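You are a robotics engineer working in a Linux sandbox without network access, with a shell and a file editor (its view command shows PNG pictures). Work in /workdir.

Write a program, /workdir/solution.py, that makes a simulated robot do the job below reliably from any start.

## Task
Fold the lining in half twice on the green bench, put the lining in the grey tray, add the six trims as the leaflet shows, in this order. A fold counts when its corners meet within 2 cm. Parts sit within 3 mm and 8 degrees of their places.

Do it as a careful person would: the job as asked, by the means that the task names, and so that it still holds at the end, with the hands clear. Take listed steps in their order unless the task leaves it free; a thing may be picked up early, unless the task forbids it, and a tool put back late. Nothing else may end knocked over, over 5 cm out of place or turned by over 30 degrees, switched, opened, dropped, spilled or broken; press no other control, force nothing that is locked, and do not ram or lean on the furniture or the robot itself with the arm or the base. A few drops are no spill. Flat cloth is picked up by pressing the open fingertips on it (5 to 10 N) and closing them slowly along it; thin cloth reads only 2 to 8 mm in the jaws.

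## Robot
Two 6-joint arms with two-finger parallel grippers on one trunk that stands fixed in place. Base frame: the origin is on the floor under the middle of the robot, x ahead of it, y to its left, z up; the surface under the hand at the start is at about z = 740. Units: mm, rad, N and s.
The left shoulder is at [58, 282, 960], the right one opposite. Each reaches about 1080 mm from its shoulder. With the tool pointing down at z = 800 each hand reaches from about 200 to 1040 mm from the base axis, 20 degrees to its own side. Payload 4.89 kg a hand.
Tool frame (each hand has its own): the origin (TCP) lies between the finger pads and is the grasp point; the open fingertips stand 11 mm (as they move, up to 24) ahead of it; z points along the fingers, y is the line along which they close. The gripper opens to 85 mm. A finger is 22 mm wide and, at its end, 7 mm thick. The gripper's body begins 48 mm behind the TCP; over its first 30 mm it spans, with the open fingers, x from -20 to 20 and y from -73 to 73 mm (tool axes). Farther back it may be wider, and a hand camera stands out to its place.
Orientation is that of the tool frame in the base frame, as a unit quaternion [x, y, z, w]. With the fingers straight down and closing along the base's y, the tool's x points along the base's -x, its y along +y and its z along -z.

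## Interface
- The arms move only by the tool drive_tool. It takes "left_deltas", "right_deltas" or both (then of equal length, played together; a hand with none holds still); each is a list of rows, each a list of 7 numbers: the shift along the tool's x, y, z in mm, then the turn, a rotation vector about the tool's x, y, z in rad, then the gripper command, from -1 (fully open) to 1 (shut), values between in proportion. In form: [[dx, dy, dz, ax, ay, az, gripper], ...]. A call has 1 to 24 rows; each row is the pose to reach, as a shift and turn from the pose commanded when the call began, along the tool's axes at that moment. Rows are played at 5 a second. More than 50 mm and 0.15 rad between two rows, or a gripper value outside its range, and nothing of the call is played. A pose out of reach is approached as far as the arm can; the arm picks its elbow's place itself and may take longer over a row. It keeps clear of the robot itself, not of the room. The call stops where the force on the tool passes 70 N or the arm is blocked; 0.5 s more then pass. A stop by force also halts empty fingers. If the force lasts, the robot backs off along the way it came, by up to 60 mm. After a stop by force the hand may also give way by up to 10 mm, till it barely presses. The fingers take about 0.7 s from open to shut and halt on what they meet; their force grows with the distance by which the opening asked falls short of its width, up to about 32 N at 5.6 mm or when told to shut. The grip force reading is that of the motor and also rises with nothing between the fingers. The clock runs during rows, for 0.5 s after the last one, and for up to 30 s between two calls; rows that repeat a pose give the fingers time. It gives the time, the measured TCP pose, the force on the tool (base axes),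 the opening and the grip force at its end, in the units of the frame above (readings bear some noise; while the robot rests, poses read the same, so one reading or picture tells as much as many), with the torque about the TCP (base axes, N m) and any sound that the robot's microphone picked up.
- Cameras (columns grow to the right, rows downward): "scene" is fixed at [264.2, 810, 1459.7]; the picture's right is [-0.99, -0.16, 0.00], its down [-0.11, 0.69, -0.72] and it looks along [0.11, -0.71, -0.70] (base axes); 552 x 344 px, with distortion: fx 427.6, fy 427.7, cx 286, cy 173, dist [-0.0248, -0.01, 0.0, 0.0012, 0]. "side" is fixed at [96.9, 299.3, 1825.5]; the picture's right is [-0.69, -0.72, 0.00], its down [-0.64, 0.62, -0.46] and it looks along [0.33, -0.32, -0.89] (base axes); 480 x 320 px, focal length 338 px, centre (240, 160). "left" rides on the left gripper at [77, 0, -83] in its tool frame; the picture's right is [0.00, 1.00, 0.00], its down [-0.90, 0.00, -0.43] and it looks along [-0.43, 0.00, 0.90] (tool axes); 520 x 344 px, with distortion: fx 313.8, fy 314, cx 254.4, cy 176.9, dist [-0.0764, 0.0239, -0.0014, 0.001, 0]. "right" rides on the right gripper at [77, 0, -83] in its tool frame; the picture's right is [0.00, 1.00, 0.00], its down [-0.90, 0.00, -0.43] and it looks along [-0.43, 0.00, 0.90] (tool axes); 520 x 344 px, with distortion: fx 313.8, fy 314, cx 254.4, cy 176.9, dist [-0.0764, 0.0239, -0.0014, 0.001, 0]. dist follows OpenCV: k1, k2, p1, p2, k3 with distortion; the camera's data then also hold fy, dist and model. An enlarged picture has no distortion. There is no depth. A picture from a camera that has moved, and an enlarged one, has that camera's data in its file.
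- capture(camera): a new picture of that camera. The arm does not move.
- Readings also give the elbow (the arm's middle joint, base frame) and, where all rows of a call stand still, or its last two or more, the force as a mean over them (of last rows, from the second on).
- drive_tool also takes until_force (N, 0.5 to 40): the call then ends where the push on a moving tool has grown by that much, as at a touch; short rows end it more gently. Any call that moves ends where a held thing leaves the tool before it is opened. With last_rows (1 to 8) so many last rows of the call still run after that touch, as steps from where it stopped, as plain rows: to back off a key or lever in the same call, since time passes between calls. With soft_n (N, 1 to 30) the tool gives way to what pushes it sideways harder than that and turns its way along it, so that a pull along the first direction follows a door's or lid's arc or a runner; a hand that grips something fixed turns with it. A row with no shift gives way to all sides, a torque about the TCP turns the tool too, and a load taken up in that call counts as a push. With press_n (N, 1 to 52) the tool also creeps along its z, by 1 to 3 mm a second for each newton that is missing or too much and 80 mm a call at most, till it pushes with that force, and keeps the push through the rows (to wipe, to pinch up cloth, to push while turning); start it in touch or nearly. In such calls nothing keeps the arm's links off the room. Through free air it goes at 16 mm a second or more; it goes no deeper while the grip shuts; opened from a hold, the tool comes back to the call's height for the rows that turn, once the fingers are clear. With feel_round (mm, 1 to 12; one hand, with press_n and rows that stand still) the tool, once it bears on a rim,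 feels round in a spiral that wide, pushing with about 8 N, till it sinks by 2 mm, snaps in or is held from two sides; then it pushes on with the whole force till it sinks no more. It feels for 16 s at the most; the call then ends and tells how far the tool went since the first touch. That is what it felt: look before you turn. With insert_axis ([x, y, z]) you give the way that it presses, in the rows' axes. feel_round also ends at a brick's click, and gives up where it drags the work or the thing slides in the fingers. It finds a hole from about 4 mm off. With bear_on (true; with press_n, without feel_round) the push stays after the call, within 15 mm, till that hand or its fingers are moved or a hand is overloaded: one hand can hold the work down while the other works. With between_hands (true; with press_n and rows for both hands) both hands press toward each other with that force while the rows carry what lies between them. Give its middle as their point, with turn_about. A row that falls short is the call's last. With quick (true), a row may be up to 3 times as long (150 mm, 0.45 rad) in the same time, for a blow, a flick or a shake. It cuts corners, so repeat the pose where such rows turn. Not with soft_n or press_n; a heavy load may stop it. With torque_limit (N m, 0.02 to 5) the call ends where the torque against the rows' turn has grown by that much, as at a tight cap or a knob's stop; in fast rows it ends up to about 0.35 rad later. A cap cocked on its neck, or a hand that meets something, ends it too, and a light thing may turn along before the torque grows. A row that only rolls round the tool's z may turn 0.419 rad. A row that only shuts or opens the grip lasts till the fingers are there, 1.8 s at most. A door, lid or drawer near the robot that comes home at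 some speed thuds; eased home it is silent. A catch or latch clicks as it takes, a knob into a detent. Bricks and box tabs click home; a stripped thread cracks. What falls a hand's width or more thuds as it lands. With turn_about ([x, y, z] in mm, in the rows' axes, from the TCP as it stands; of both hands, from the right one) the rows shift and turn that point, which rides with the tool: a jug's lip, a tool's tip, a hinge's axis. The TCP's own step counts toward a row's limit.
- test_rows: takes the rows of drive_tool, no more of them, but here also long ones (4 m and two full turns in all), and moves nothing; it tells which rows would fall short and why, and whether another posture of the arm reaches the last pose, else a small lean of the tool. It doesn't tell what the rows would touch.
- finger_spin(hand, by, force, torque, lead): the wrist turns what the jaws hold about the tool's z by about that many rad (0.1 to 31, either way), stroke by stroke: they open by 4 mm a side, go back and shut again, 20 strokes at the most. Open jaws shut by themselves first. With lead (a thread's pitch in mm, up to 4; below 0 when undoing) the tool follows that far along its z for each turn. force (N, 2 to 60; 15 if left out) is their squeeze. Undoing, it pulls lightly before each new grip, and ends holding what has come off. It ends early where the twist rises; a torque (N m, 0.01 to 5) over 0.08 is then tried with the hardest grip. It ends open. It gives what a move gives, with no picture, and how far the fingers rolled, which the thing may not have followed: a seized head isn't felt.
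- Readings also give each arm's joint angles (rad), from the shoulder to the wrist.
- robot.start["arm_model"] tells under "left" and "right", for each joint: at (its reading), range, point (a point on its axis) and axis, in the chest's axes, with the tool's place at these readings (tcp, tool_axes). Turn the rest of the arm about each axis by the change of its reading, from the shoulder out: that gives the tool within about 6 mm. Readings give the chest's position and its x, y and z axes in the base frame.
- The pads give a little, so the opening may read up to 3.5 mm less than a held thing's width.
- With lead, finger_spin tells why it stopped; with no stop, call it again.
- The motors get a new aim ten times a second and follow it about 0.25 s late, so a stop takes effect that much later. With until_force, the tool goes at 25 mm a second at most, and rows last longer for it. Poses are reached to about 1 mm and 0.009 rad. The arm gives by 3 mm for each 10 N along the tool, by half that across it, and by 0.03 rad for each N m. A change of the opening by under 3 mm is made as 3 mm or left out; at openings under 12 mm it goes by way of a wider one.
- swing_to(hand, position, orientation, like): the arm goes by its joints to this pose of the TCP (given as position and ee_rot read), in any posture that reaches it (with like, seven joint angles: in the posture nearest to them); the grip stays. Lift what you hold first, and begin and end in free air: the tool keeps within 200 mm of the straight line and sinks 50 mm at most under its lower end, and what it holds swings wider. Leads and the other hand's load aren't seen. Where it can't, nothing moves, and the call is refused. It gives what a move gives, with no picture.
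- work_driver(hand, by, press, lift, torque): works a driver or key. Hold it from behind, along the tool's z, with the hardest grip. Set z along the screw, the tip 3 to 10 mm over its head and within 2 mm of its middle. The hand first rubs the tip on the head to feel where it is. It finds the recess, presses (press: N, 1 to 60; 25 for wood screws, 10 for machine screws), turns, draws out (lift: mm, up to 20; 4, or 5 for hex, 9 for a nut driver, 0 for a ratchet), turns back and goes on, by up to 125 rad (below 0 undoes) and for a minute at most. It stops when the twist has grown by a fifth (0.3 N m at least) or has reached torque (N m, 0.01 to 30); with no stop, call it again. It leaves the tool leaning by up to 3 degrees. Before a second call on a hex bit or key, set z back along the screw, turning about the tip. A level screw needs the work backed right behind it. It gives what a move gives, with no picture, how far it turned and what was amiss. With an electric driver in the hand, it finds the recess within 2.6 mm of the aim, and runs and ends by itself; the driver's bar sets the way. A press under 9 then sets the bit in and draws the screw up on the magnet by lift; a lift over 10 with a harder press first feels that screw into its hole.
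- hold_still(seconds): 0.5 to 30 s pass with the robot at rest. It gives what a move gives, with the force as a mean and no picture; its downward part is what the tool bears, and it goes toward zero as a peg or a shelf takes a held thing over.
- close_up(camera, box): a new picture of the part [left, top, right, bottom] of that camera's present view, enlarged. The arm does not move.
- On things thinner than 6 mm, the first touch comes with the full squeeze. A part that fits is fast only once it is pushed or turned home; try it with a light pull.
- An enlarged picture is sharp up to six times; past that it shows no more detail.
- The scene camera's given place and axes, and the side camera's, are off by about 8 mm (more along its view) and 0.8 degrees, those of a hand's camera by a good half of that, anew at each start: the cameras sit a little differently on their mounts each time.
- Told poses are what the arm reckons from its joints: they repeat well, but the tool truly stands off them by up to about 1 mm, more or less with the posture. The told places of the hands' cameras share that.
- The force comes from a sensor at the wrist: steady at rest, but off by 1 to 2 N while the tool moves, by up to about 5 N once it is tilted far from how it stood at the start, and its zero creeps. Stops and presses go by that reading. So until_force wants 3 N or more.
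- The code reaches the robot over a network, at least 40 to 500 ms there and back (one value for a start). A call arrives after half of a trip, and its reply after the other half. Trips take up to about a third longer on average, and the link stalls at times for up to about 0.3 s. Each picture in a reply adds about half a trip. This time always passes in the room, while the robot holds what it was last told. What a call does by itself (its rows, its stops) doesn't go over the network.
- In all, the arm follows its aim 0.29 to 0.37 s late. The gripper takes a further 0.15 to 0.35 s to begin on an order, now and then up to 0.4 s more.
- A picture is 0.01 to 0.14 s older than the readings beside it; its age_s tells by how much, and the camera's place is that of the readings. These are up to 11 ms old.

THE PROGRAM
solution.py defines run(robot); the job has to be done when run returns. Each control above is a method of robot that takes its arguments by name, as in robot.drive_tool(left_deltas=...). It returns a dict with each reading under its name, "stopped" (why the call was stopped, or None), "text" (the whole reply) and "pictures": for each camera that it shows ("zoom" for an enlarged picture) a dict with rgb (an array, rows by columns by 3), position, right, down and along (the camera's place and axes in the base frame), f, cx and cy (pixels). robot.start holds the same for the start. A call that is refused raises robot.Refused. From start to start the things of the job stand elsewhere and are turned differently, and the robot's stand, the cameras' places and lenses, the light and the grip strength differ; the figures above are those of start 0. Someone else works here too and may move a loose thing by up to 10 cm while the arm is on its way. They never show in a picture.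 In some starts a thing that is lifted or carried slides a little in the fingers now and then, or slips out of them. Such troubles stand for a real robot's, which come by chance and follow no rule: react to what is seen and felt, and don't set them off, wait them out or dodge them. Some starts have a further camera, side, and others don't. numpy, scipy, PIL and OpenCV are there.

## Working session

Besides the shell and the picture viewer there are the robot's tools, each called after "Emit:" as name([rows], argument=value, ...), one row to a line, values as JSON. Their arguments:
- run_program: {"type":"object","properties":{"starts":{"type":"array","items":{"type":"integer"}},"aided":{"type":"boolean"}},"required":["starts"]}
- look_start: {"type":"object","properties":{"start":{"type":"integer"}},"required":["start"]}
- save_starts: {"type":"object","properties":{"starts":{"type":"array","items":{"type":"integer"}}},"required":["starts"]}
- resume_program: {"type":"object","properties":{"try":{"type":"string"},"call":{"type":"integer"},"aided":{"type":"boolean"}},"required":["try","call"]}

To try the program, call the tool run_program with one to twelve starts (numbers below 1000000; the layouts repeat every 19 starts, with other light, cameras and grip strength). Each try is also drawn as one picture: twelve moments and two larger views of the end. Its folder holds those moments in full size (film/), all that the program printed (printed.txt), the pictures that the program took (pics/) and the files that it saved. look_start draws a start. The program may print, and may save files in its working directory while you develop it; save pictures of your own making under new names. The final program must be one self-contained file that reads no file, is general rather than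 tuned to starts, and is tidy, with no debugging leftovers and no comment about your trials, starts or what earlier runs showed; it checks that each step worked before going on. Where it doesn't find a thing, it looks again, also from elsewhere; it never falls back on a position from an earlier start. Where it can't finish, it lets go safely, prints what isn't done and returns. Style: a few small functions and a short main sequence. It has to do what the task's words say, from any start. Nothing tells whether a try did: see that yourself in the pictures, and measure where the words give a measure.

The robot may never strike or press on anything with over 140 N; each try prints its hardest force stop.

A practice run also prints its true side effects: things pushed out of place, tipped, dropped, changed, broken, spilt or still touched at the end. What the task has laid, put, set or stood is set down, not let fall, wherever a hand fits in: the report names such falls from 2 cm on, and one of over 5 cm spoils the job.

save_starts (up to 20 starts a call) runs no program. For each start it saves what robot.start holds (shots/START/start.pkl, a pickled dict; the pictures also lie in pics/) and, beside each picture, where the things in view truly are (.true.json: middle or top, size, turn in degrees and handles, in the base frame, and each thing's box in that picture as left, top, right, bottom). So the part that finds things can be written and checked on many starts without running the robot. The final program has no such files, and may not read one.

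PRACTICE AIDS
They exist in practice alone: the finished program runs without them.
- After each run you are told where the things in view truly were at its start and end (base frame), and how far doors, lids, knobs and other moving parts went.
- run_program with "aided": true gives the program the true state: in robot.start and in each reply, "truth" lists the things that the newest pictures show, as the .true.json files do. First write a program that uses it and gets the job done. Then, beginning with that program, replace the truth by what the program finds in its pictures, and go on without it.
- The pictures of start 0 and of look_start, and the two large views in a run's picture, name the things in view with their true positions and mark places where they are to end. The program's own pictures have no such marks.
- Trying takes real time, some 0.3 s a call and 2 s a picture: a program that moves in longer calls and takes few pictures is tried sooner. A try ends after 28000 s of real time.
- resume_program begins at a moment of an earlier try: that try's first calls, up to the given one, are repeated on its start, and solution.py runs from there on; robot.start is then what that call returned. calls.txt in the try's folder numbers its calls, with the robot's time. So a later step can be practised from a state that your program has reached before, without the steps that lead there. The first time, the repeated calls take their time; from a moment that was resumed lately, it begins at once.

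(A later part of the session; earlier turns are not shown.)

```bash
cd /workdir; cat dev/p2_clothsee.py dev/p3_survey.py dev/p4_spread.py
```

```text
# ---------------------------------------------------------------- seeing the lining

SIDE = 315.             # of the square lining
MAP_ORIGIN, MAP_SIZE = np.array([100., -950.]), np.array([800., 1400.])


def hsv(rgb, blur=1.):
    return np.moveaxis(cv2.cvtColor(cv2.GaussianBlur(rgb, (0, 0), blur), cv2.COLOR_RGB2HSV).astype(float), -1, 0)


def largest(mask):
    labels, count = ndimage.label(mask)
    return labels == 1 + np.argmax(np.bincount(labels.ravel())[1:]) if count else mask


def is_lining(rgb):
    """The patch that holds the most deep yellow, with its paler sheen."""
    hue, saturation, value = hsv(rgb)
    yellow = ndimage.binary_opening((hue > 16.5) & (hue < 36) & (saturation > 85) & (value > 35), iterations=2)
    labels, _ = ndimage.label(yellow)
    deep = np.bincount(labels[yellow & (saturation > 155) & (hue > 18.5)], minlength=1)
    return (labels == np.argmax(deep)) & (deep.max() > 200)


def warmth(rgb):
    return (rgb[..., 0] - rgb[..., 2]) / (rgb[..., 0] + rgb[..., 2] + 5)


def is_bench(rgb):
    hue, saturation, value = hsv(rgb)
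    green = (hue > 45) & (hue < 95) & (saturation > 45) & (value > 15)
    if not green.any():
        return green
    return (np.abs(hue - np.median(hue[green])) < 10) & (saturation > 0.65 * np.median(saturation[green])) & (value > 15)


class Lining:
    """The lining's outline and corners, from a picture taken above it."""

    def __init__(self, view, z=BENCH + 2):
        self.view, self.plan = view, view.plan(MAP_ORIGIN, MAP_SIZE, z)
        core = is_lining(self.plan)
        self.area, self.whole = 0., False
        if core.sum() < 4000:
            return
        soft = cv2.GaussianBlur(self.plan.astype(np.float32), (0, 0), 1.)
        near = ndimage.distance_transform_edt(~core)
        rim = 0.4 * np.median(soft[core], 0) + 0.6 * np.median(soft[(near > 5) & (near < 12)], 0)
        self.mask = ndimage.binary_fill_holes(largest((warmth(soft) > warmth(rim)) & (near < 15) | ndimage.binary_erosion(core, iterations=5)))
        outline = max(cv2.findContours(self.mask.astype(np.uint8), cv2.RETR_EXTERNAL, cv2.CHAIN_APPROX_NONE)[0], key=len)
        outline = ndimage.gaussian_filter1d(outline[:, 0, ::-1] + MAP_ORIGIN, 1.5, axis=0, mode='wrap')
        run = np.r_[0, np.cumsum(np.linalg.norm(np.diff(outline, axis=0), axis=1))]
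        self.outline = np.stack([np.interp(np.arange(run[-1]), run, c) for c in outline.T], -1)
        self.area = float(self.mask.sum())
        self.centre = np.array(ndimage.center_of_mass(self.mask)) + MAP_ORIGIN
        self.shade = np.log(soft[..., :2].sum(-1) + 1)
        self.whole = np.mean(self.plan[(near > 4) & (near < 8)].max(1) == 0) < 0.002
        middle, _, angle = cv2.minAreaRect(self.outline.astype(np.float32))
        self.middle, self.ahead = np.array(middle), bearing((angle + 45) % 90 - 45)
        self.across = leftward(self.ahead)
        self.size = np.ptp(self.outline @ np.c_[self.ahead, self.across], axis=0)
        self.fill = self.area / self.size.prod()

    def edge(self, start, way):
        """Where the outline is crossed on going from `start` along `way`."""
        along, aside = (self.outline - start) @ way, (self.outline - start) @ leftward(way)
        crossing = np.argsort(np.abs(aside) + 1e3 * (along < 0))[:16]
        return start + way * np.median(along[crossing])

    def twill(self, way):
        """The strength of the weave's ribs that lie across `way`."""
        ribs = np.clip(self.shade - ndimage.gaussian_filter(self.shade, 4), -0.03, 0.03) * ndimage.binary_erosion(self.mask, iterations=8)
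        power = ndimage.gaussian_filter(np.abs(np.fft.fft2(ribs)) ** 2, (1.5, 2.5))
        waves = np.stack(np.meshgrid(*map(np.fft.fftfreq, ribs.shape), indexing='ij'), -1)
        return power[(np.abs(waves @ way - 0.11) < 0.025) & (np.abs(waves @ leftward(way)) < 0.02)].max()

    def corners(self):
        """The outline's tips, the likeliest true corner first."""
        ahead, behind = (np.roll(self.outline, k, 0) - self.outline for k in (-16, 16))
        angle = np.degrees(np.arctan2(ahead[:, 0] * behind[:, 1] - ahead[:, 1] * behind[:, 0],
                                      np.sum(ahead * behind, 1))) % 360
        tips = np.flatnonzero((angle == ndimage.minimum_filter1d(angle, 31, mode='wrap')) & (angle < 140))
        return sorted((Corner(self, i) for i in tips), key=lambda corner: corner.doubt)


class Corner:
    """A tip of the outline: its place, its two edges, and how unlike a flat corner it is."""

    def __init__(self, lining, index):
        outline, self.index = lining.outline, index
        arms = [outline[(index + way * np.arange(5, 45)) % len(outline)] for way in (1, -1)]
        self.edges = [unit(arm[15:25].mean(0) - arm[:10].mean(0)) for arm in arms]
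        self.place = outline[index]
        self.angle = np.degrees(np.arccos(np.clip(self.edges[0] @ self.edges[1], -1, 1)))
        normals = [np.array([-edge[1], edge[0]]) for edge in self.edges]
        self.bend = max(np.abs((arm - arm[:25].mean(0)) @ n).max() for arm, n in zip(arms, normals))
        self.blunt = max(abs((self.place - arm[:25].mean(0)) @ n) for arm, n in zip(arms, normals))
        u, v = np.meshgrid(np.arange(6, 40, 2.), np.arange(6, 40, 2.))
        inside = self.place + u.reshape(-1, 1) * self.edges[0] + v.reshape(-1, 1) * self.edges[1]
        self.uneven = np.std(ndimage.map_coordinates(lining.shade, (inside - MAP_ORIGIN).T, order=1, mode='nearest'))
        self.doubt = np.linalg.norm([(self.angle - 88) / 15, self.bend / 5, self.blunt / 3, self.uneven / 0.04])


def hanging_tips(view, guess):
    """The rays to the lowest tips of the lining that hangs near `guess`."""
    hue, saturation, _ = hsv(view.rgb, 0.6)
    patch = ndimage.binary_propagation(is_lining(view.rgb), np.ones((3, 3)), (hue > 15) & (hue < 42) & (saturation > 85))
    lowest = (patch * np.arange(len(patch))[:, None]).max(0)
    columns, found = find_peaks(lowest, prominence=4, height=1)
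    tips = np.c_[columns, found['peak_heights']]
    per_mm = view.lens[0, 0] / np.linalg.norm(guess - view.place)
    tips = tips[np.linalg.norm(tips - view.pixels(guess), axis=1) < 75 * per_mm]
    if not len(tips):
        raise Failed('the corners of the lining were not seen')
    return view.rays(tips[tips[:, 1] > tips[:, 1].max() - 25 * per_mm])


# ---------------------------------------------------------------- the survey

PARK = {'left': np.array([450., 380., TRAVEL]), 'right': np.array([450., -420., TRAVEL])}
SURVEY = [([480, -60, BENCH], 540, 0, 0), ([630, -40, 800], 450, 0, 10), ([600, 40, 800], 420, 60, 30),
          ([630, -40, 800], 380, 0, 45), ([600, -100, 800], 420, -60, 30), ([520, 80, 780], 430, 0, 25)]


def park(rig, *hands):
    """Straight up, then out of the way."""
    rig.rise(hands, TRAVEL - 100)
    for hand in hands:
        rig.move({hand: rig.route(hand, PARK[hand], tool())})


def cells(xy, size):
    """The indices of those places in a map with cells of that size."""
    return tuple(np.moveaxis(np.clip((xy - MAP_ORIGIN) / size + 0.5, 0, MAP_SIZE / size - 1).astype(int), -1, 0))


class Bench:
    """Where the bench is bare (or under the lining): a site for folding, and a spot with room to turn the lining."""

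    def __init__(self, views):
        plans = [view.plan(MAP_ORIGIN, MAP_SIZE, BENCH, 4.) for view in views]
        covered = [ndimage.binary_fill_holes(ndimage.binary_dilation(is_lining(plan), iterations=2)) for plan in plans]
        bare = np.any([ndimage.binary_opening(is_bench(plan)) for plan in plans] + covered, 0)
        bare = largest(ndimage.binary_closing(bare, iterations=2))
        self.clearance = 4 * (ndimage.distance_transform_edt(bare) - ndimage.distance_transform_edt(~bare))
        self.wall = MAP_ORIGIN[1] + 4 * np.median(np.argmax(bare[80:130], 1))
        for depth in range(360, 300, -8):
            fits = np.argwhere(ndimage.minimum_filter(bare, (depth // 4, 109), mode='constant')) * 4 + MAP_ORIGIN
            fits = fits[(fits[:, 1] > -480) & (fits[:, 1] < 0)]
            if len(fits):
                break
        else:
            raise Failed('there is no room on the bench to spread the lining')
        self.site = fits[fits[:, 1] > fits[:, 1].max() - 10].mean(0)
        roomy = np.argwhere(self.clearance >= min(self.clearance.max(), 228)) * 4 + MAP_ORIGIN
        self.spot = roomy[np.argmin(np.linalg.norm(roomy - self.site, axis=1))]
        self.scopes = np.array([[self.scope(MAP_ORIGIN + [x, y]) for y in np.arange(0, MAP_SIZE[1], 10)] for x in np.arange(0, MAP_SIZE[0], 10)])

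    def room(self, xy):
        return self.clearance[cells(xy, 4)]

    def scope(self, xy):
        """The room under the right wrist when that hand touches the bench at `xy`; none if the robot, the wall or a thing is in the way."""
        out = xy - SHOULDER['right']
        if not 185 < np.linalg.norm(out) < REACH or abs(leftward(unit(out)) @ xy) < 215 or self.room(xy) < 10:
            return 0
        centre, forearm, _ = wrist('right', *off_body('right', at(xy, BENCH), tool()))
        return self.room(centre[:2]) * (forearm[1] > self.wall + 85)

    def allows(self, start, end):
        """Whether the right hand can pull the cloth from `start` to `end`."""
        beyond = end + 40 * (end - start) / np.linalg.norm(end - start, axis=-1, keepdims=True)
        way = np.min([self.scopes[cells(start + (end - start) * share, 10)] for share in (0.3, 0.65, 1)], 0)
        return (self.scopes[cells(start, 10)] > 30) & (way > 60) & (self.room(beyond) > 5) & \
            (np.linalg.norm(end - SHOULDER['right'], axis=-1) > 220)


def survey(rig):
    """Finds how each hand's camera really sits, from its pictures of the leaflet and the tray."""
    park(rig, *HANDS)
    views = []
    for hand in HANDS:
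        pictures = []
        for shift in (0, -80, 80):
            pictures += [rig.look_at(hand, np.add(target, [0, shift, 0]), *how).picture for target, *how in SURVEY]
            fix = mount_error(pictures)
            if fix is not None:
                break
        else:
            raise Failed(f'the {hand} camera could not be calibrated')
        rig.fix[hand] = fix
        views += [View(picture, fix) for picture in pictures]
        if hand == 'right':
            views += [rig.look_at(hand, at([x, -500], BENCH), 540) for x in (620, 470)]
        else:
            park(rig, hand)
    return Bench(views)


def find_lining(rig, guess):
    """Looks from above until the whole lining is in the middle of the picture."""
    rig.rise(HANDS, TRAVEL - 100)
    if rig.place('left')[1] < 250:
        park(rig, 'left')
    elsewhere = [np.array(xy, float) for xy in ([450, -450], [450, -100], [600, -550], [450, 100])]
    for beyond in (50, 45, 15, 70, 30, 0, 50, 15):
        spot = np.clip(guess + [beyond, 0], [420, -560], [700, 60])
        lining = Lining(rig.look_at('right', at(spot, BENCH), 535))
        if lining.area and lining.whole and np.linalg.norm(lining.centre - guess) < 70:
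            return lining
        if not lining.area and not elsewhere:
            break
        guess = lining.centre if lining.area else elsewhere.pop(0)
    raise Failed('the lining was not found')


# ---------------------------------------------------------------- spreading the lining

SIGN = {'left': 1, 'right': -1}
INSET = 13.             # the lining is pinched this far from its edge


def slide(rig, start, end):
    """The right hand draws the cloth from `start` to `end` under its fingertips; briskly, as a long touch chatters."""
    axes = max((off_body('right', at(xy, BENCH), tool())[1] for xy in (start, (start + end) / 2, end)), key=lambda a: a[2, 2])
    rig.opening['right'] = 0
    rig.move({'right': [by_tips(at(start, BENCH + height), axes) for height in (160, 40)]})
    rig.go('right', *by_tips(at(start, BENCH + 4 + 8 * abs(axes[2, 0])), axes), step=10)
    shares = [0] * 3 + [*np.linspace(0, 1, 2 + int(np.linalg.norm(end - start) / V['pace']))]
    shifts = [at((end - start) * share, 0) for share in shares] + [at(end - start, 40)]
    rig.press({'right': [[*shift @ axes, 0, 0, 0, 0] for shift in shifts]}, 7)
    rig.shift(['right'], 40 * Z)


def opening_pull(bench, lining, pulled):
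    """The start and end of the pull at a tip most likely to open the lining; tips near `pulled` have just had one."""
    options = []
    for corner in lining.corners():
        wanted = np.clip(260 - np.linalg.norm(corner.place - lining.centre), 50, 150) * (1.4 if lining.area < 55000 else 1)
        start = corner.place + (18 + wanted / 12) * unit(sum(corner.edges))
        fresh = 0.1 if min((np.linalg.norm(start - last) for last in pulled), default=99) < 45 else 1
        for swerve in range(-60, 61, 10):
            way = bearing(heading(unit(-sum(corner.edges)) + unit(corner.place - lining.centre)) + swerve)
            roomy = 1 + np.clip((bench.spot - lining.centre) @ way / 300, -0.5, 0.5)
            worth = fresh * roomy * np.cos(np.radians(swerve)) / (1 + corner.doubt / 3)
            ends = start + np.arange(30, wanted + 1, 10)[:, None] * way
            options += [(-worth * np.linalg.norm(end - start), *start, *end) for end in ends[bench.allows(start, ends)]]
    if not options:
        raise Failed('no corner of the lining is within reach')
    return np.reshape(min(options)[1:], (2, 2))


def awkwardness(bench, middle, course, spare=0):
    """By how much the ends of the middle line lie outside the hands' easy reach, for a fold along `course`."""
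    misses = [3 * (np.abs(course) - 50)]
    for hand, nearest in (('left', 300), ('right', 380)):
        xy = middle + SIGN[hand] * bearing(course + 90) * (SIDE / 2 - INSET)
        out = np.linalg.norm(xy - SHOULDER[hand], axis=-1)
        past_body = np.abs(xy @ leftward(SHOULDER[hand])) / out
        misses += [nearest - out, out - 850, 255 - past_body, 70 - bench.room(xy), bench.wall + 170 - xy[..., 1]]
    return np.maximum(np.add(misses, spare), 0).sum(0)


def tows(lining):
    """Pulls near the open lining's edge, which it follows like a trailer: their start, end and new middle, from its middle; and its turn."""
    for own in [np.roll([way * 0.86, share], k) for way in (1, -1) for share in np.linspace(-0.86, 0.86, 5) for k in (0, 1)]:
        start, outline = np.c_[lining.ahead, lining.across] @ (own * lining.size / 2), lining.outline - lining.middle
        if cv2.pointPolygonTest(outline.astype(np.float32), start, True) < 14:
            continue
        radius = np.linalg.norm(start)
        for skew, length in product(range(-48, 49, 16), (30, 55, 85, 120, 170)):
            way = heading(start) - skew
            if ((outline - start) @ bearing(way)).max() < 45:
                fading = np.exp(-0.9 * (length - 8) * radius / (radius ** 2 + 122 ** 2))
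                rest = 2 * np.degrees(np.arctan(np.tan(np.radians(skew / 2)) * fading))
                yield [start, start + length * bearing(way), start + (length - 8) * bearing(way) - radius * bearing(way + rest)], rest - skew


def towing_pull(bench, lining, ahead):
    """The start and end of the first of the fewest pulls that bring the lining within reach for a fold along `ahead`."""
    moves, turns = map(np.array, zip(*tows(lining)))
    middle, angle, spent, first, best = lining.middle[None], np.zeros(1), np.zeros(1), None, (np.inf, None)
    for _ in range(6):
        ways = middle[:, None, None] + turned(moves, angle[:, None, None])
        old, new = np.nonzero(bench.allows(ways[:, :, 0], ways[:, :, 1]) & (spent[:, None] + 12 < best[0]))
        if not len(old):
            break
        middle, angle, first = ways[old, new, 2], angle[old] + turns[new], ways[0, new, :2] if first is None else first[old]
        rim = middle[:, None] + turned(lining.outline[::50] - lining.middle, angle[:, None])
        spent = spent[old] + 12 + 2 * np.maximum(15 - bench.room(rim).min(1), 0)
        cost = spent + awkwardness(bench, middle, half_turn(heading(ahead) + angle), 15)
        best = min(best, (cost.min(), first[cost.argmin()].tolist()), key=lambda option: option[0])
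        order = np.argsort(spent)
        kept = order[np.unique(np.round(np.c_[middle / 25, angle / 5])[order], axis=0, return_index=True)[1]]
        middle, angle, spent, first = middle[kept], angle[kept], spent[kept], first[kept]
    return opening_pull(bench, lining, []) if best[1] is None else np.array(best[1])


def folding_ways(lining):
    """The directions for the first fold, the better one first: there the twill makes the inner layer fall short, so that it nests."""
    ways = sorted((lining.ahead, lining.across), key=lambda way: -lining.twill(bearing(heading(way) + 45)))
    return [bearing(half_turn(heading(way))) for way in ways]


def middle_line(lining, ahead):
    """The ends of the middle line across `ahead`, each measured from a flat corner; None if the lining is too rumpled."""
    square = np.c_[ahead, leftward(ahead)]
    outline = (lining.outline - lining.middle) @ square
    half, ends = np.ptp(outline, axis=0) / 2, {}
    sharp = [(corner.place - lining.middle) @ square for corner in lining.corners() if corner.doubt < 2.5]
    for hand in HANDS:
        marks = np.array([along for along, aside in sharp if SIGN[hand] * aside > half[1] - 14 and abs(along) > half[0] - 10])
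        edge = outline[(np.abs(outline[:, 0]) < 50) & (SIGN[hand] * outline[:, 1] > 0), 1]
        if np.abs(2 * half - SIDE - 2).max() > 8 or not len(marks) or np.abs(edge).min() < half[1] - 12:
            return None
        along = np.average(marks - np.sign(marks) * (SIDE / 2 - 1.5), weights=np.exp((np.abs(marks) - SIDE / 2) / 6))
        ends[hand] = lining.edge(lining.middle + along * ahead, SIGN[hand] * leftward(ahead))
    return ends


def spread_out(rig, bench):
    """Pulls the lining flat and within reach, and tells the ends of its middle line. A tucked corner falls open in the fold."""
    lining, pulled, idle, towed = find_lining(rig, bench.spot), [], 0, 0
    for _ in range(26):
        ways = folding_ways(lining)
        ahead = ways[idle > 4 and not middle_line(lining, ways[0]) and bool(middle_line(lining, ways[1]))]
        ends = middle_line(lining, ahead)
        if ends and awkwardness(bench, lining.middle, heading(ahead)) <= 3 * towed:
            return ends
        area, guess, towed = lining.area, lining.centre, towed + bool(ends)
        try:
            tow = ends or (idle % 2 and lining.area > 0.6 * SIDE ** 2)
            start, end = towing_pull(bench, lining, ahead) if tow else opening_pull(bench, lining, pulled[-2:])
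            slide(rig, start, end)
            pulled, guess = pulled + [end], guess + (end - start) / 2
        except Failed:
            put_down(rig)
        lining = find_lining(rig, guess)
        idle = 0 if lining.area > area + 2500 else idle + (not ends)
    raise Failed('the lining could not be spread flat')


# ---------------------------------------------------------------- taking cloth

def pinch(rig, poses, opening, drift=0., first=7):
    """Presses the open fingertips on the cloth and closes them slowly along it; a pose is (place, axes).

    With a drift of 1 or -1, one finger stays where it is and the other one goes all the way.
    """
    openings = [opening] * 6 + [*np.linspace(opening, 0, min(int(opening / 4) + 2, 16))[1:], 0, 0, 0]
    for force in (first, 10.5, 10.5):
        rig.opening.update(dict.fromkeys(poses, opening))
        for heights, step in (((200, 30) if force == first else (30,), 48), ((3,), 8)):
            rig.move({hand: [by_tips(at(xy, BENCH + h), axes) for h in heights] for hand, (xy, axes) in poses.items()}, step=step)
        rig.press({hand: [[0, drift * (opening - now) / 2, 0, 0, 0, 0, now] for now in openings] for hand in poses}, force)
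        rig.grip(poses, 0, 0)
        note('pressed')
        poses = {hand: pose for hand, pose in poses.items() if rig.gap(hand) < 0.8}
        if not poses:
            return
        rig.shift(poses, 25 * Z)
    raise Failed('the lining could not be pinched up')


def holding(rig, hands):
    if min(rig.gap(hand) for hand in hands) < 0.8:
        raise Failed('the lining is not in the fingers')


def put_down(rig):
    """Lowers whatever cloth the hands still hold, lets go of it and draws the hands back."""
    shut = [hand for hand in HANDS if rig.opening[hand] < 15]
    held = [hand for hand in shut if rig.gap(hand) > 0.8]
    drop = min((rig.tips(hand)[2] - BENCH - 15 for hand in held), default=0)
    with suppress(Failed):
        if drop > 80:
            rig.shift(held, -Z * (drop - 80), step=30)
        if drop > 3:
            rig.shift(held, -Z * min(drop, 80), until_force=5)
    with suppress(Failed):
        if shut:
            rig.grip(shut, 10, 20, 30, 30, 30)
    close = np.linalg.norm(rig.place('left') - rig.place('right')) < 260
    for hand, other in (HANDS, HANDS[::-1]):
        with suppress(Failed):
            if rig.place(hand)[2] < TRAVEL - 120:
                apart = unit((rig.place(hand) - rig.place(other)) * [1, 1, 0]) * 50 * close
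                back = rig.place(hand) - 45 * rig.axes(hand)[:, 2]
                rig.move({hand: [(back, None), (back + apart + 50 * Z, None)]}, step=15)
```

```bash
cd /workdir; cat dev/dbg.py; cat tmp/cl.py; grep -c . solution.py; tail -30 solution.py | head -8
```

```text
import pickle, time, functools, os
np.set_printoptions(precision=1, suppress=True, linewidth=200)
_log = open('log.txt', 'a'); _t0 = time.time(); _n = [0]; _calls = [0]; _rig = [None]
def log(*a): print(*a, file=_log, flush=True)
def truth(name, state=None):
    return [t for t in (state or _last[0]).get('truth') or [] if t['name'] == name]
_last = [{}]; CAP = [420]
def st(rig, hands=HANDS):
    return ' '.join(f"{h[0]}{rig.place(h)} F{rig.force(h)} g{rig.gap(h)}/{rig.state[h + '_grip_force']}" for h in hands)
class _Robot:
    def __init__(s, r): s._r = r; s.start = _last[0] = r.start; s.Refused = r.Refused
    def __getattr__(s, k):
        def f(**kw):
            _calls[0] += 1
            if _calls[0] > CAP[0]: raise SystemExit('calls')
            r = getattr(s._r, k)(**kw)
            if r.get('truth'): _last[0] = r
            if k in ('capture', 'close_up'):
                _n[0] += 1
                cam = kw['camera']
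                pickle.dump({'r': r, 'fix': _rig[0].fix.get(cam) if _rig[0] else None, 'hand': cam}, open(f's{_n[0]:03d}_{cam[0]}.pkl', 'wb'))
                cv2.imwrite(f's{_n[0]:03d}_{cam[0]}.png', next(iter(r['pictures'].values()))['rgb'][:, :, ::-1])
            elif k != 'test_rows':
                extra = [l for l in r['text'].split('\n') if not any(w in l for w in ('_position', '_ee_rot', '_force', '_torque', '_gap', 'joint', 'elbow', 'chest', 'clock', 'mean force', 'stops so far', 'hardest press'))]
                extra = [l[:260] for l in extra + [l for l in r['text'].split('\n') if 'short' in l or 'reach' in l or 'other arm' in l] if 'stopped in' not in l]
                if r.get('stopped') or extra: log(f"    !call {_calls[0]} {k} {[(a, b) for a, b in kw.items() if 'deltas' not in a]} stopped={str(r.get('stopped'))[:75]} {extra}")
            return r
        return f
_init = Rig.__init__
def _rinit(s, robot):
    _init(s, _Robot(robot)); _rig[0] = s
Rig.__init__ = _rinit
def _short(a):
    if isinstance(a, (Rig, Bench)): return ''
    if isinstance(a, Corner): return f'C{a.place} d{a.doubt:.1f}'
    if isinstance(a, Lining):
        t = truth('lining')
        return f"L area {a.area / 9.6e4:.2f} c{a.centre} size{a.size} fill {a.fill:.3f} rot {heading(a.ahead):.0f} {[_short(c) for c in a.corners()[:4]]}" + (f" TRUE {[[int(x) for x in c] for c in t[0]['own_corners']]} open {t[0]['lies_open']}" if t else '')
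    if isinstance(a, dict): return str({k: _short(v) for k, v in a.items()})
    if isinstance(a, (tuple, list)): return '(' + ' '.join(_short(v) for v in a) + ')'
    if isinstance(a, np.ndarray) and a.size > 6: return ''
    if isinstance(a, float): return f'{a:.1f}'
    if hasattr(a, '__dict__'): return type(a).__name__ + str({k: _short(v) for k, v in a.__dict__.items() if isinstance(v, (float, int, str, np.ndarray)) and np.size(v) < 7})
    return str(a)
def trace(*names, state=()):
    for name in names + tuple(state):
        def wrap(f, name=name):
            def g(*a, **k):
                c = _calls[0]
                try: r = f(*a, **k)
                except Failed as e: log(f'{name} FAILED {e}'); raise
                rig = _rig[0]
                log(f"[{c}-{_calls[0]} s{_n[0]} t{rig.state['clock']:.0f} r{time.time() - _t0:.0f}] {name} {' '.join(_short(x) for x in a)} {_short(k) if k else ''} -> {_short(r) if r is not None else ''}", st(rig) if name in state else '')
                return r
            return g
        if name in globals(): globals()[name] = wrap(globals()[name])
def keep(rig, bench, **more):
    pickle.dump(dict(fix=rig.fix, bench=bench.__dict__, **more), open('keep.pkl', 'wb'))
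def restore(rig, run):
    import glob
    k = pickle.load(open(glob.glob(f'/workdir/runs/{run}/keep.pkl')[0], 'rb'))
    rig.fix = k['fix']; b = Bench.__new__(Bench); b.__dict__.update(k['bench'])
    for h in HANDS: rig.opening[h] = 0. if rig.state[h + '_grip_force'] > 8 else rig.gap(h)
    return b
def variant(table, name):
    import fcntl
    with open(f'/workdir/tmp/count_{name}', 'a+') as f:
        fcntl.flock(f, fcntl.LOCK_EX); f.seek(0); n = len(f.read()); f.write('x')
    v = table[n % len(table)]; log('VARIANT', n, v); return v
def tcorners():
    return np.array(truth('lining')[0]['own_corners'])
def tlog(tag):
    t = truth('lining')[0]; c = tcorners()
    log(tag, [[int(x) for x in p] for p in c], 'sides', [int(np.linalg.norm(c[i] - c[i - 1])) for i in range(4)], 'open', t['lies_open'], 'top', t['top_z'], {k: v for k, v in t.items() if k not in ('name', 'centre', 'corners', 'top_z', 'own_corners', 'lies_open', 'box')})

def spread():
    c = tcorners(); return int(max(np.linalg.norm(a - b) for a in c for b in c))
def rel(tag):
    c = tcorners(); log('REL', tag, [[int(x) for x in p] for p in c - c.mean(0)], 'at', c.mean(0).astype(int), 'spread', spread(), 'top', truth('lining')[0]['top_z'])
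TN = {'webbing roll': 'small webbing roll', 'thread cone': 'small thread cone', 'zip tape roll': 'zip tape roll', 'bobbin': 'wound bobbin', 'buckle': 'strap buckle', 'tray': 'grey tray'}
def _sight(s):
    t = [t for t in truth(TN[s.shape.name]) if 'centre' in t]
    t = min(t, key=lambda t: np.linalg.norm(t['centre'] - s.middle)) if t else None
    return f"<{s.shape.name[:3]} {s.score:.2f} {s.middle} t{s.tilt:.0f}" + (f" err{s.middle - t['centre']} t{t['tilt']}" + (f" y{heading(s.axes[:, 0]):.1f}/{t['yaw'] + 90}>" if s.shape is TRAY else '>') if t else ' unseen>')
def note(tag, *a):
    rig = _rig[0]
    if tag in ('guess', 'grasp', 'again', 'gripped', 'inhand', 'aside', 'seat', 'tray', 'down2', 'felt', 'seated', 'failed'):
        return log(f"  [{_calls[0]} s{_n[0]} t{rig.state['clock']:.0f}] {tag}", *[_sight(x) if isinstance(x, Sighting) else round(x, 2) if isinstance(x, float) else ' | '.join(l for l in x.split('\n') if not re.match(r'(left|right|chest|clock)', l))[:400] if isinstance(x, str) else x for x in a])
    if tag in ('free', 'pressed'): log('  NOTE', tag, st(rig))
    elif tag == 'stage': layers(a[0])
    elif tag == 'leg': log('  NOTE', tag, st(rig, ['right']))
    elif tag == 'step':
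        rig.look('left'); rel(f'{a[0]} ' + st(rig, ['left']))
    elif tag == 'spine':
        rig.look('left'); rel('spine ' + st(rig, ['left']))
    elif tag == 'edge': rel(f'edge {a[0]} ' + st(rig, ['right']))
    elif tag == 'hang':
        rig.look('left'); log('  NOTE hang', [[int(x) for x in c - rig.tips('left') * [1, 0, 1]] for c in tcorners()])
    elif tag in ('held', 'down'):
        rig.look('left'); c = tcorners(); k = np.argsort(np.linalg.norm(c - rig.tips('left'), axis=1))
        log('  NOTE', tag, [(c[i] - rig.tips('left')) @ rig.axes('left') for i in k[:2]], st(rig))
    else: log('  NOTE', tag, *a, 'TRUE', [[int(x) for x in p] for p in tcorners()] if truth('lining') else '')
def layout(robot):
    import json, glob
    mine = {t['name']: np.array(t['centre']) for t in robot.start['truth'] if 'centre' in t}
    def far(n):
        things = json.load(open(glob.glob(f'/workdir/shots/{n}/**/*scene*.true.json', recursive=True)[0]))['things']
        return sum(np.linalg.norm(mine[t['name']] - t['centre']) for t in things if t['name'] in ('lining', 'zip tape roll') and t['name'] in mine)
    return min(range(19), key=far)
def survey_left(rig):
    park(rig, *HANDS)
    pictures = [rig.look_at('left', np.array(target, float), *how).picture for target, *how in SURVEY]
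    rig.fix['left'] = mount_error(pictures); pickle.dump(dict(fix=rig.fix), open('keep.pkl', 'wb'))
    return [View(p, rig.fix['left']) for p in pictures]
_order = []
def layers(tag, ahead=None, hand='left'):
    """offsets of L2, L3, L4 from L1 in the frame (ahead, leftward)"""
    rig = _rig[0]
    if ahead is None: rig.look(hand); ahead = bearing(heading(rig.axes(hand)[:, 1]) - 90)
    if not truth('lining'): return log('LAY', tag, 'unseen')
    c = tcorners(); R = np.c_[ahead, leftward(ahead)]
    if not _order:
        b = int(np.argmin(c[:, 2])); n = sorted([(b + 1) % 4, (b + 3) % 4], key=lambda j: c[j, 2])
        _order.extend([b, n[0], (b + 2) % 4, n[1]])
    d = (c[_order][:, :2] - c[_order[0], :2]) @ R
    log('LAY', tag, *['(%d,%d)' % tuple(np.round(p)) for p in d[1:]], '=', spread(), 'z', (c[_order, 2] - 740).astype(int), 'L1', ((c[_order[0], :2] - rig.tips(hand)[:2]) @ R).astype(int), 'g', rig.gap(hand), 'F', rig.force(hand))
def order(flat, ends):
    """L1..L4 from the flat lining: near right, far right, far left, near left"""
    side = unit(ends['left'] - ends['right']); mid = (ends['left'] + ends['right']) / 2
    u, v = (flat[:, :2] - mid) @ -leftward(side), (flat[:, :2] - mid) @ side
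    _order[:] = [int(np.argmax(a * u + b * v)) for a, b in ((-1, -1), (1, -1), (1, 1), (-1, 1))]
    log('ORDER', _order, 'heading', round(heading(side) - 90))
import re,glob,sys,numpy as np,ast
def arr(l,pre=''): return np.array(ast.literal_eval(re.search(pre+r'(\[\[.*?\]\])',l).group(1)),float)
def vec(s): return np.array([float(x) for x in s.replace(',',' ').split()])
def f2(v): return '('+','.join(str(int(round(x))) for x in v)+')'
for f in sorted(glob.glob(f'runs/{sys.argv[1]}_*/log.txt')):
    L=open(f).read().split('\n'); last=lambda key:[l for l in L if key in l][-1]
    acts=''.join('o' if '] opening_pull' in l else 't' if '] towing_pull' in l else 'X' if 'its limit' in l else 'F' if '] first_fold' in l else 'r' if '] raise_end' in l else 'S' if '] second_fold' in l else 'T' if '] put_in_tray' in l else '!' if 'FAILED' in l else '' for l in L)
    var=[l for l in L if l.startswith('VARIANT')]
    print(f[14:-8],re.sub("[{}':]",'',var[0].split(' ',2)[2]) if var else '',acts,'t',re.findall(r' t(\d+) r',' '.join(L))[-1],end=' ')
    try:
        ol=last('ORDER'); o=ast.literal_eval(re.search(r'\[.*\]',ol)[0]); print('h',ol.split()[-1],end=' ')
        s=last('RESULT strip'); c=arr(s)[o]
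        print(re.search(r'strip (\w)',s)[1],'L',f2((c[2]-c[3])[:2]),'R',f2((c[1]-c[0])[:2]),end=' ')
        cl=last('NOTE corner'); c2=arr(cl,'TRUE ')[o]; d=c2[2]-c2[3]
        print('up',f2([d@v for v in ([.84,-.05,.54],[.2,-.9,-.4],[.51,.4,-.76])]),end=' ')
        h=[vec(a) for a in re.findall(r'array\(\[(.*?)\]\)',last('NOTE held'))]; tl=last('NOTE tail'); ins=vec(re.findall(r'\[([-\d. ]+)\]',tl.split('TRUE')[0])[1])
        print('ins',f2(ins),'true',*[f2(-a[[0,2]]) for a in h],end=' ')
        for tag in ('packet','tray'):
            l=last('LAY '+tag); m=re.search(r'size\[(.*?)\] fill \S+ rot (\S+) +(\(.*= \d+)',l); print('|',f2(vec(m[1])),'r'+m[2],m[3],end=' ')
            if tag=='packet': print('g',re.search(r' g([\d.]+)',[l for l in L if '] pinch' in l][-1])[1],end=' ')
    except Exception as ex: pass
    print(*[l[7:70] for l in L if l.startswith(('RESULT FAILED','RESULT CRASH'))])
1266
    side = unit(ends['left'] - ends['right']); mid = (ends['left'] + ends['right']) / 2
    u, v = (flat[:, :2] - mid) @ -leftward(side), (flat[:, :2] - mid) @ side
    _order[:] = [int(np.argmax(a * u + b * v)) for a, b in ((-1, -1), (1, -1), (1, 1), (-1, 1))]
    log('ORDER', _order, 'heading', round(heading(side) - 90))
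trace('find_lining', 'first_fold', 'raise_end', 'take_corners', 'second_fold', 'put_in_tray', 'survey', 'put_down', 'opening_pull', 'towing_pull', state=('pinch', 'slide'))
def run(robot):
    V.update(variant([dict(depth=69., tip=-2), dict(depth=69., tip=-2, force=16), dict(depth=60., tip=-2, force=12), dict(depth=75., tip=-2, force=12)], 'e57'))
    rig = Rig(robot); bench = survey(rig); keep(rig, bench); log('site', bench.site, 'spot', bench.spot, 'wall', bench.wall)
```

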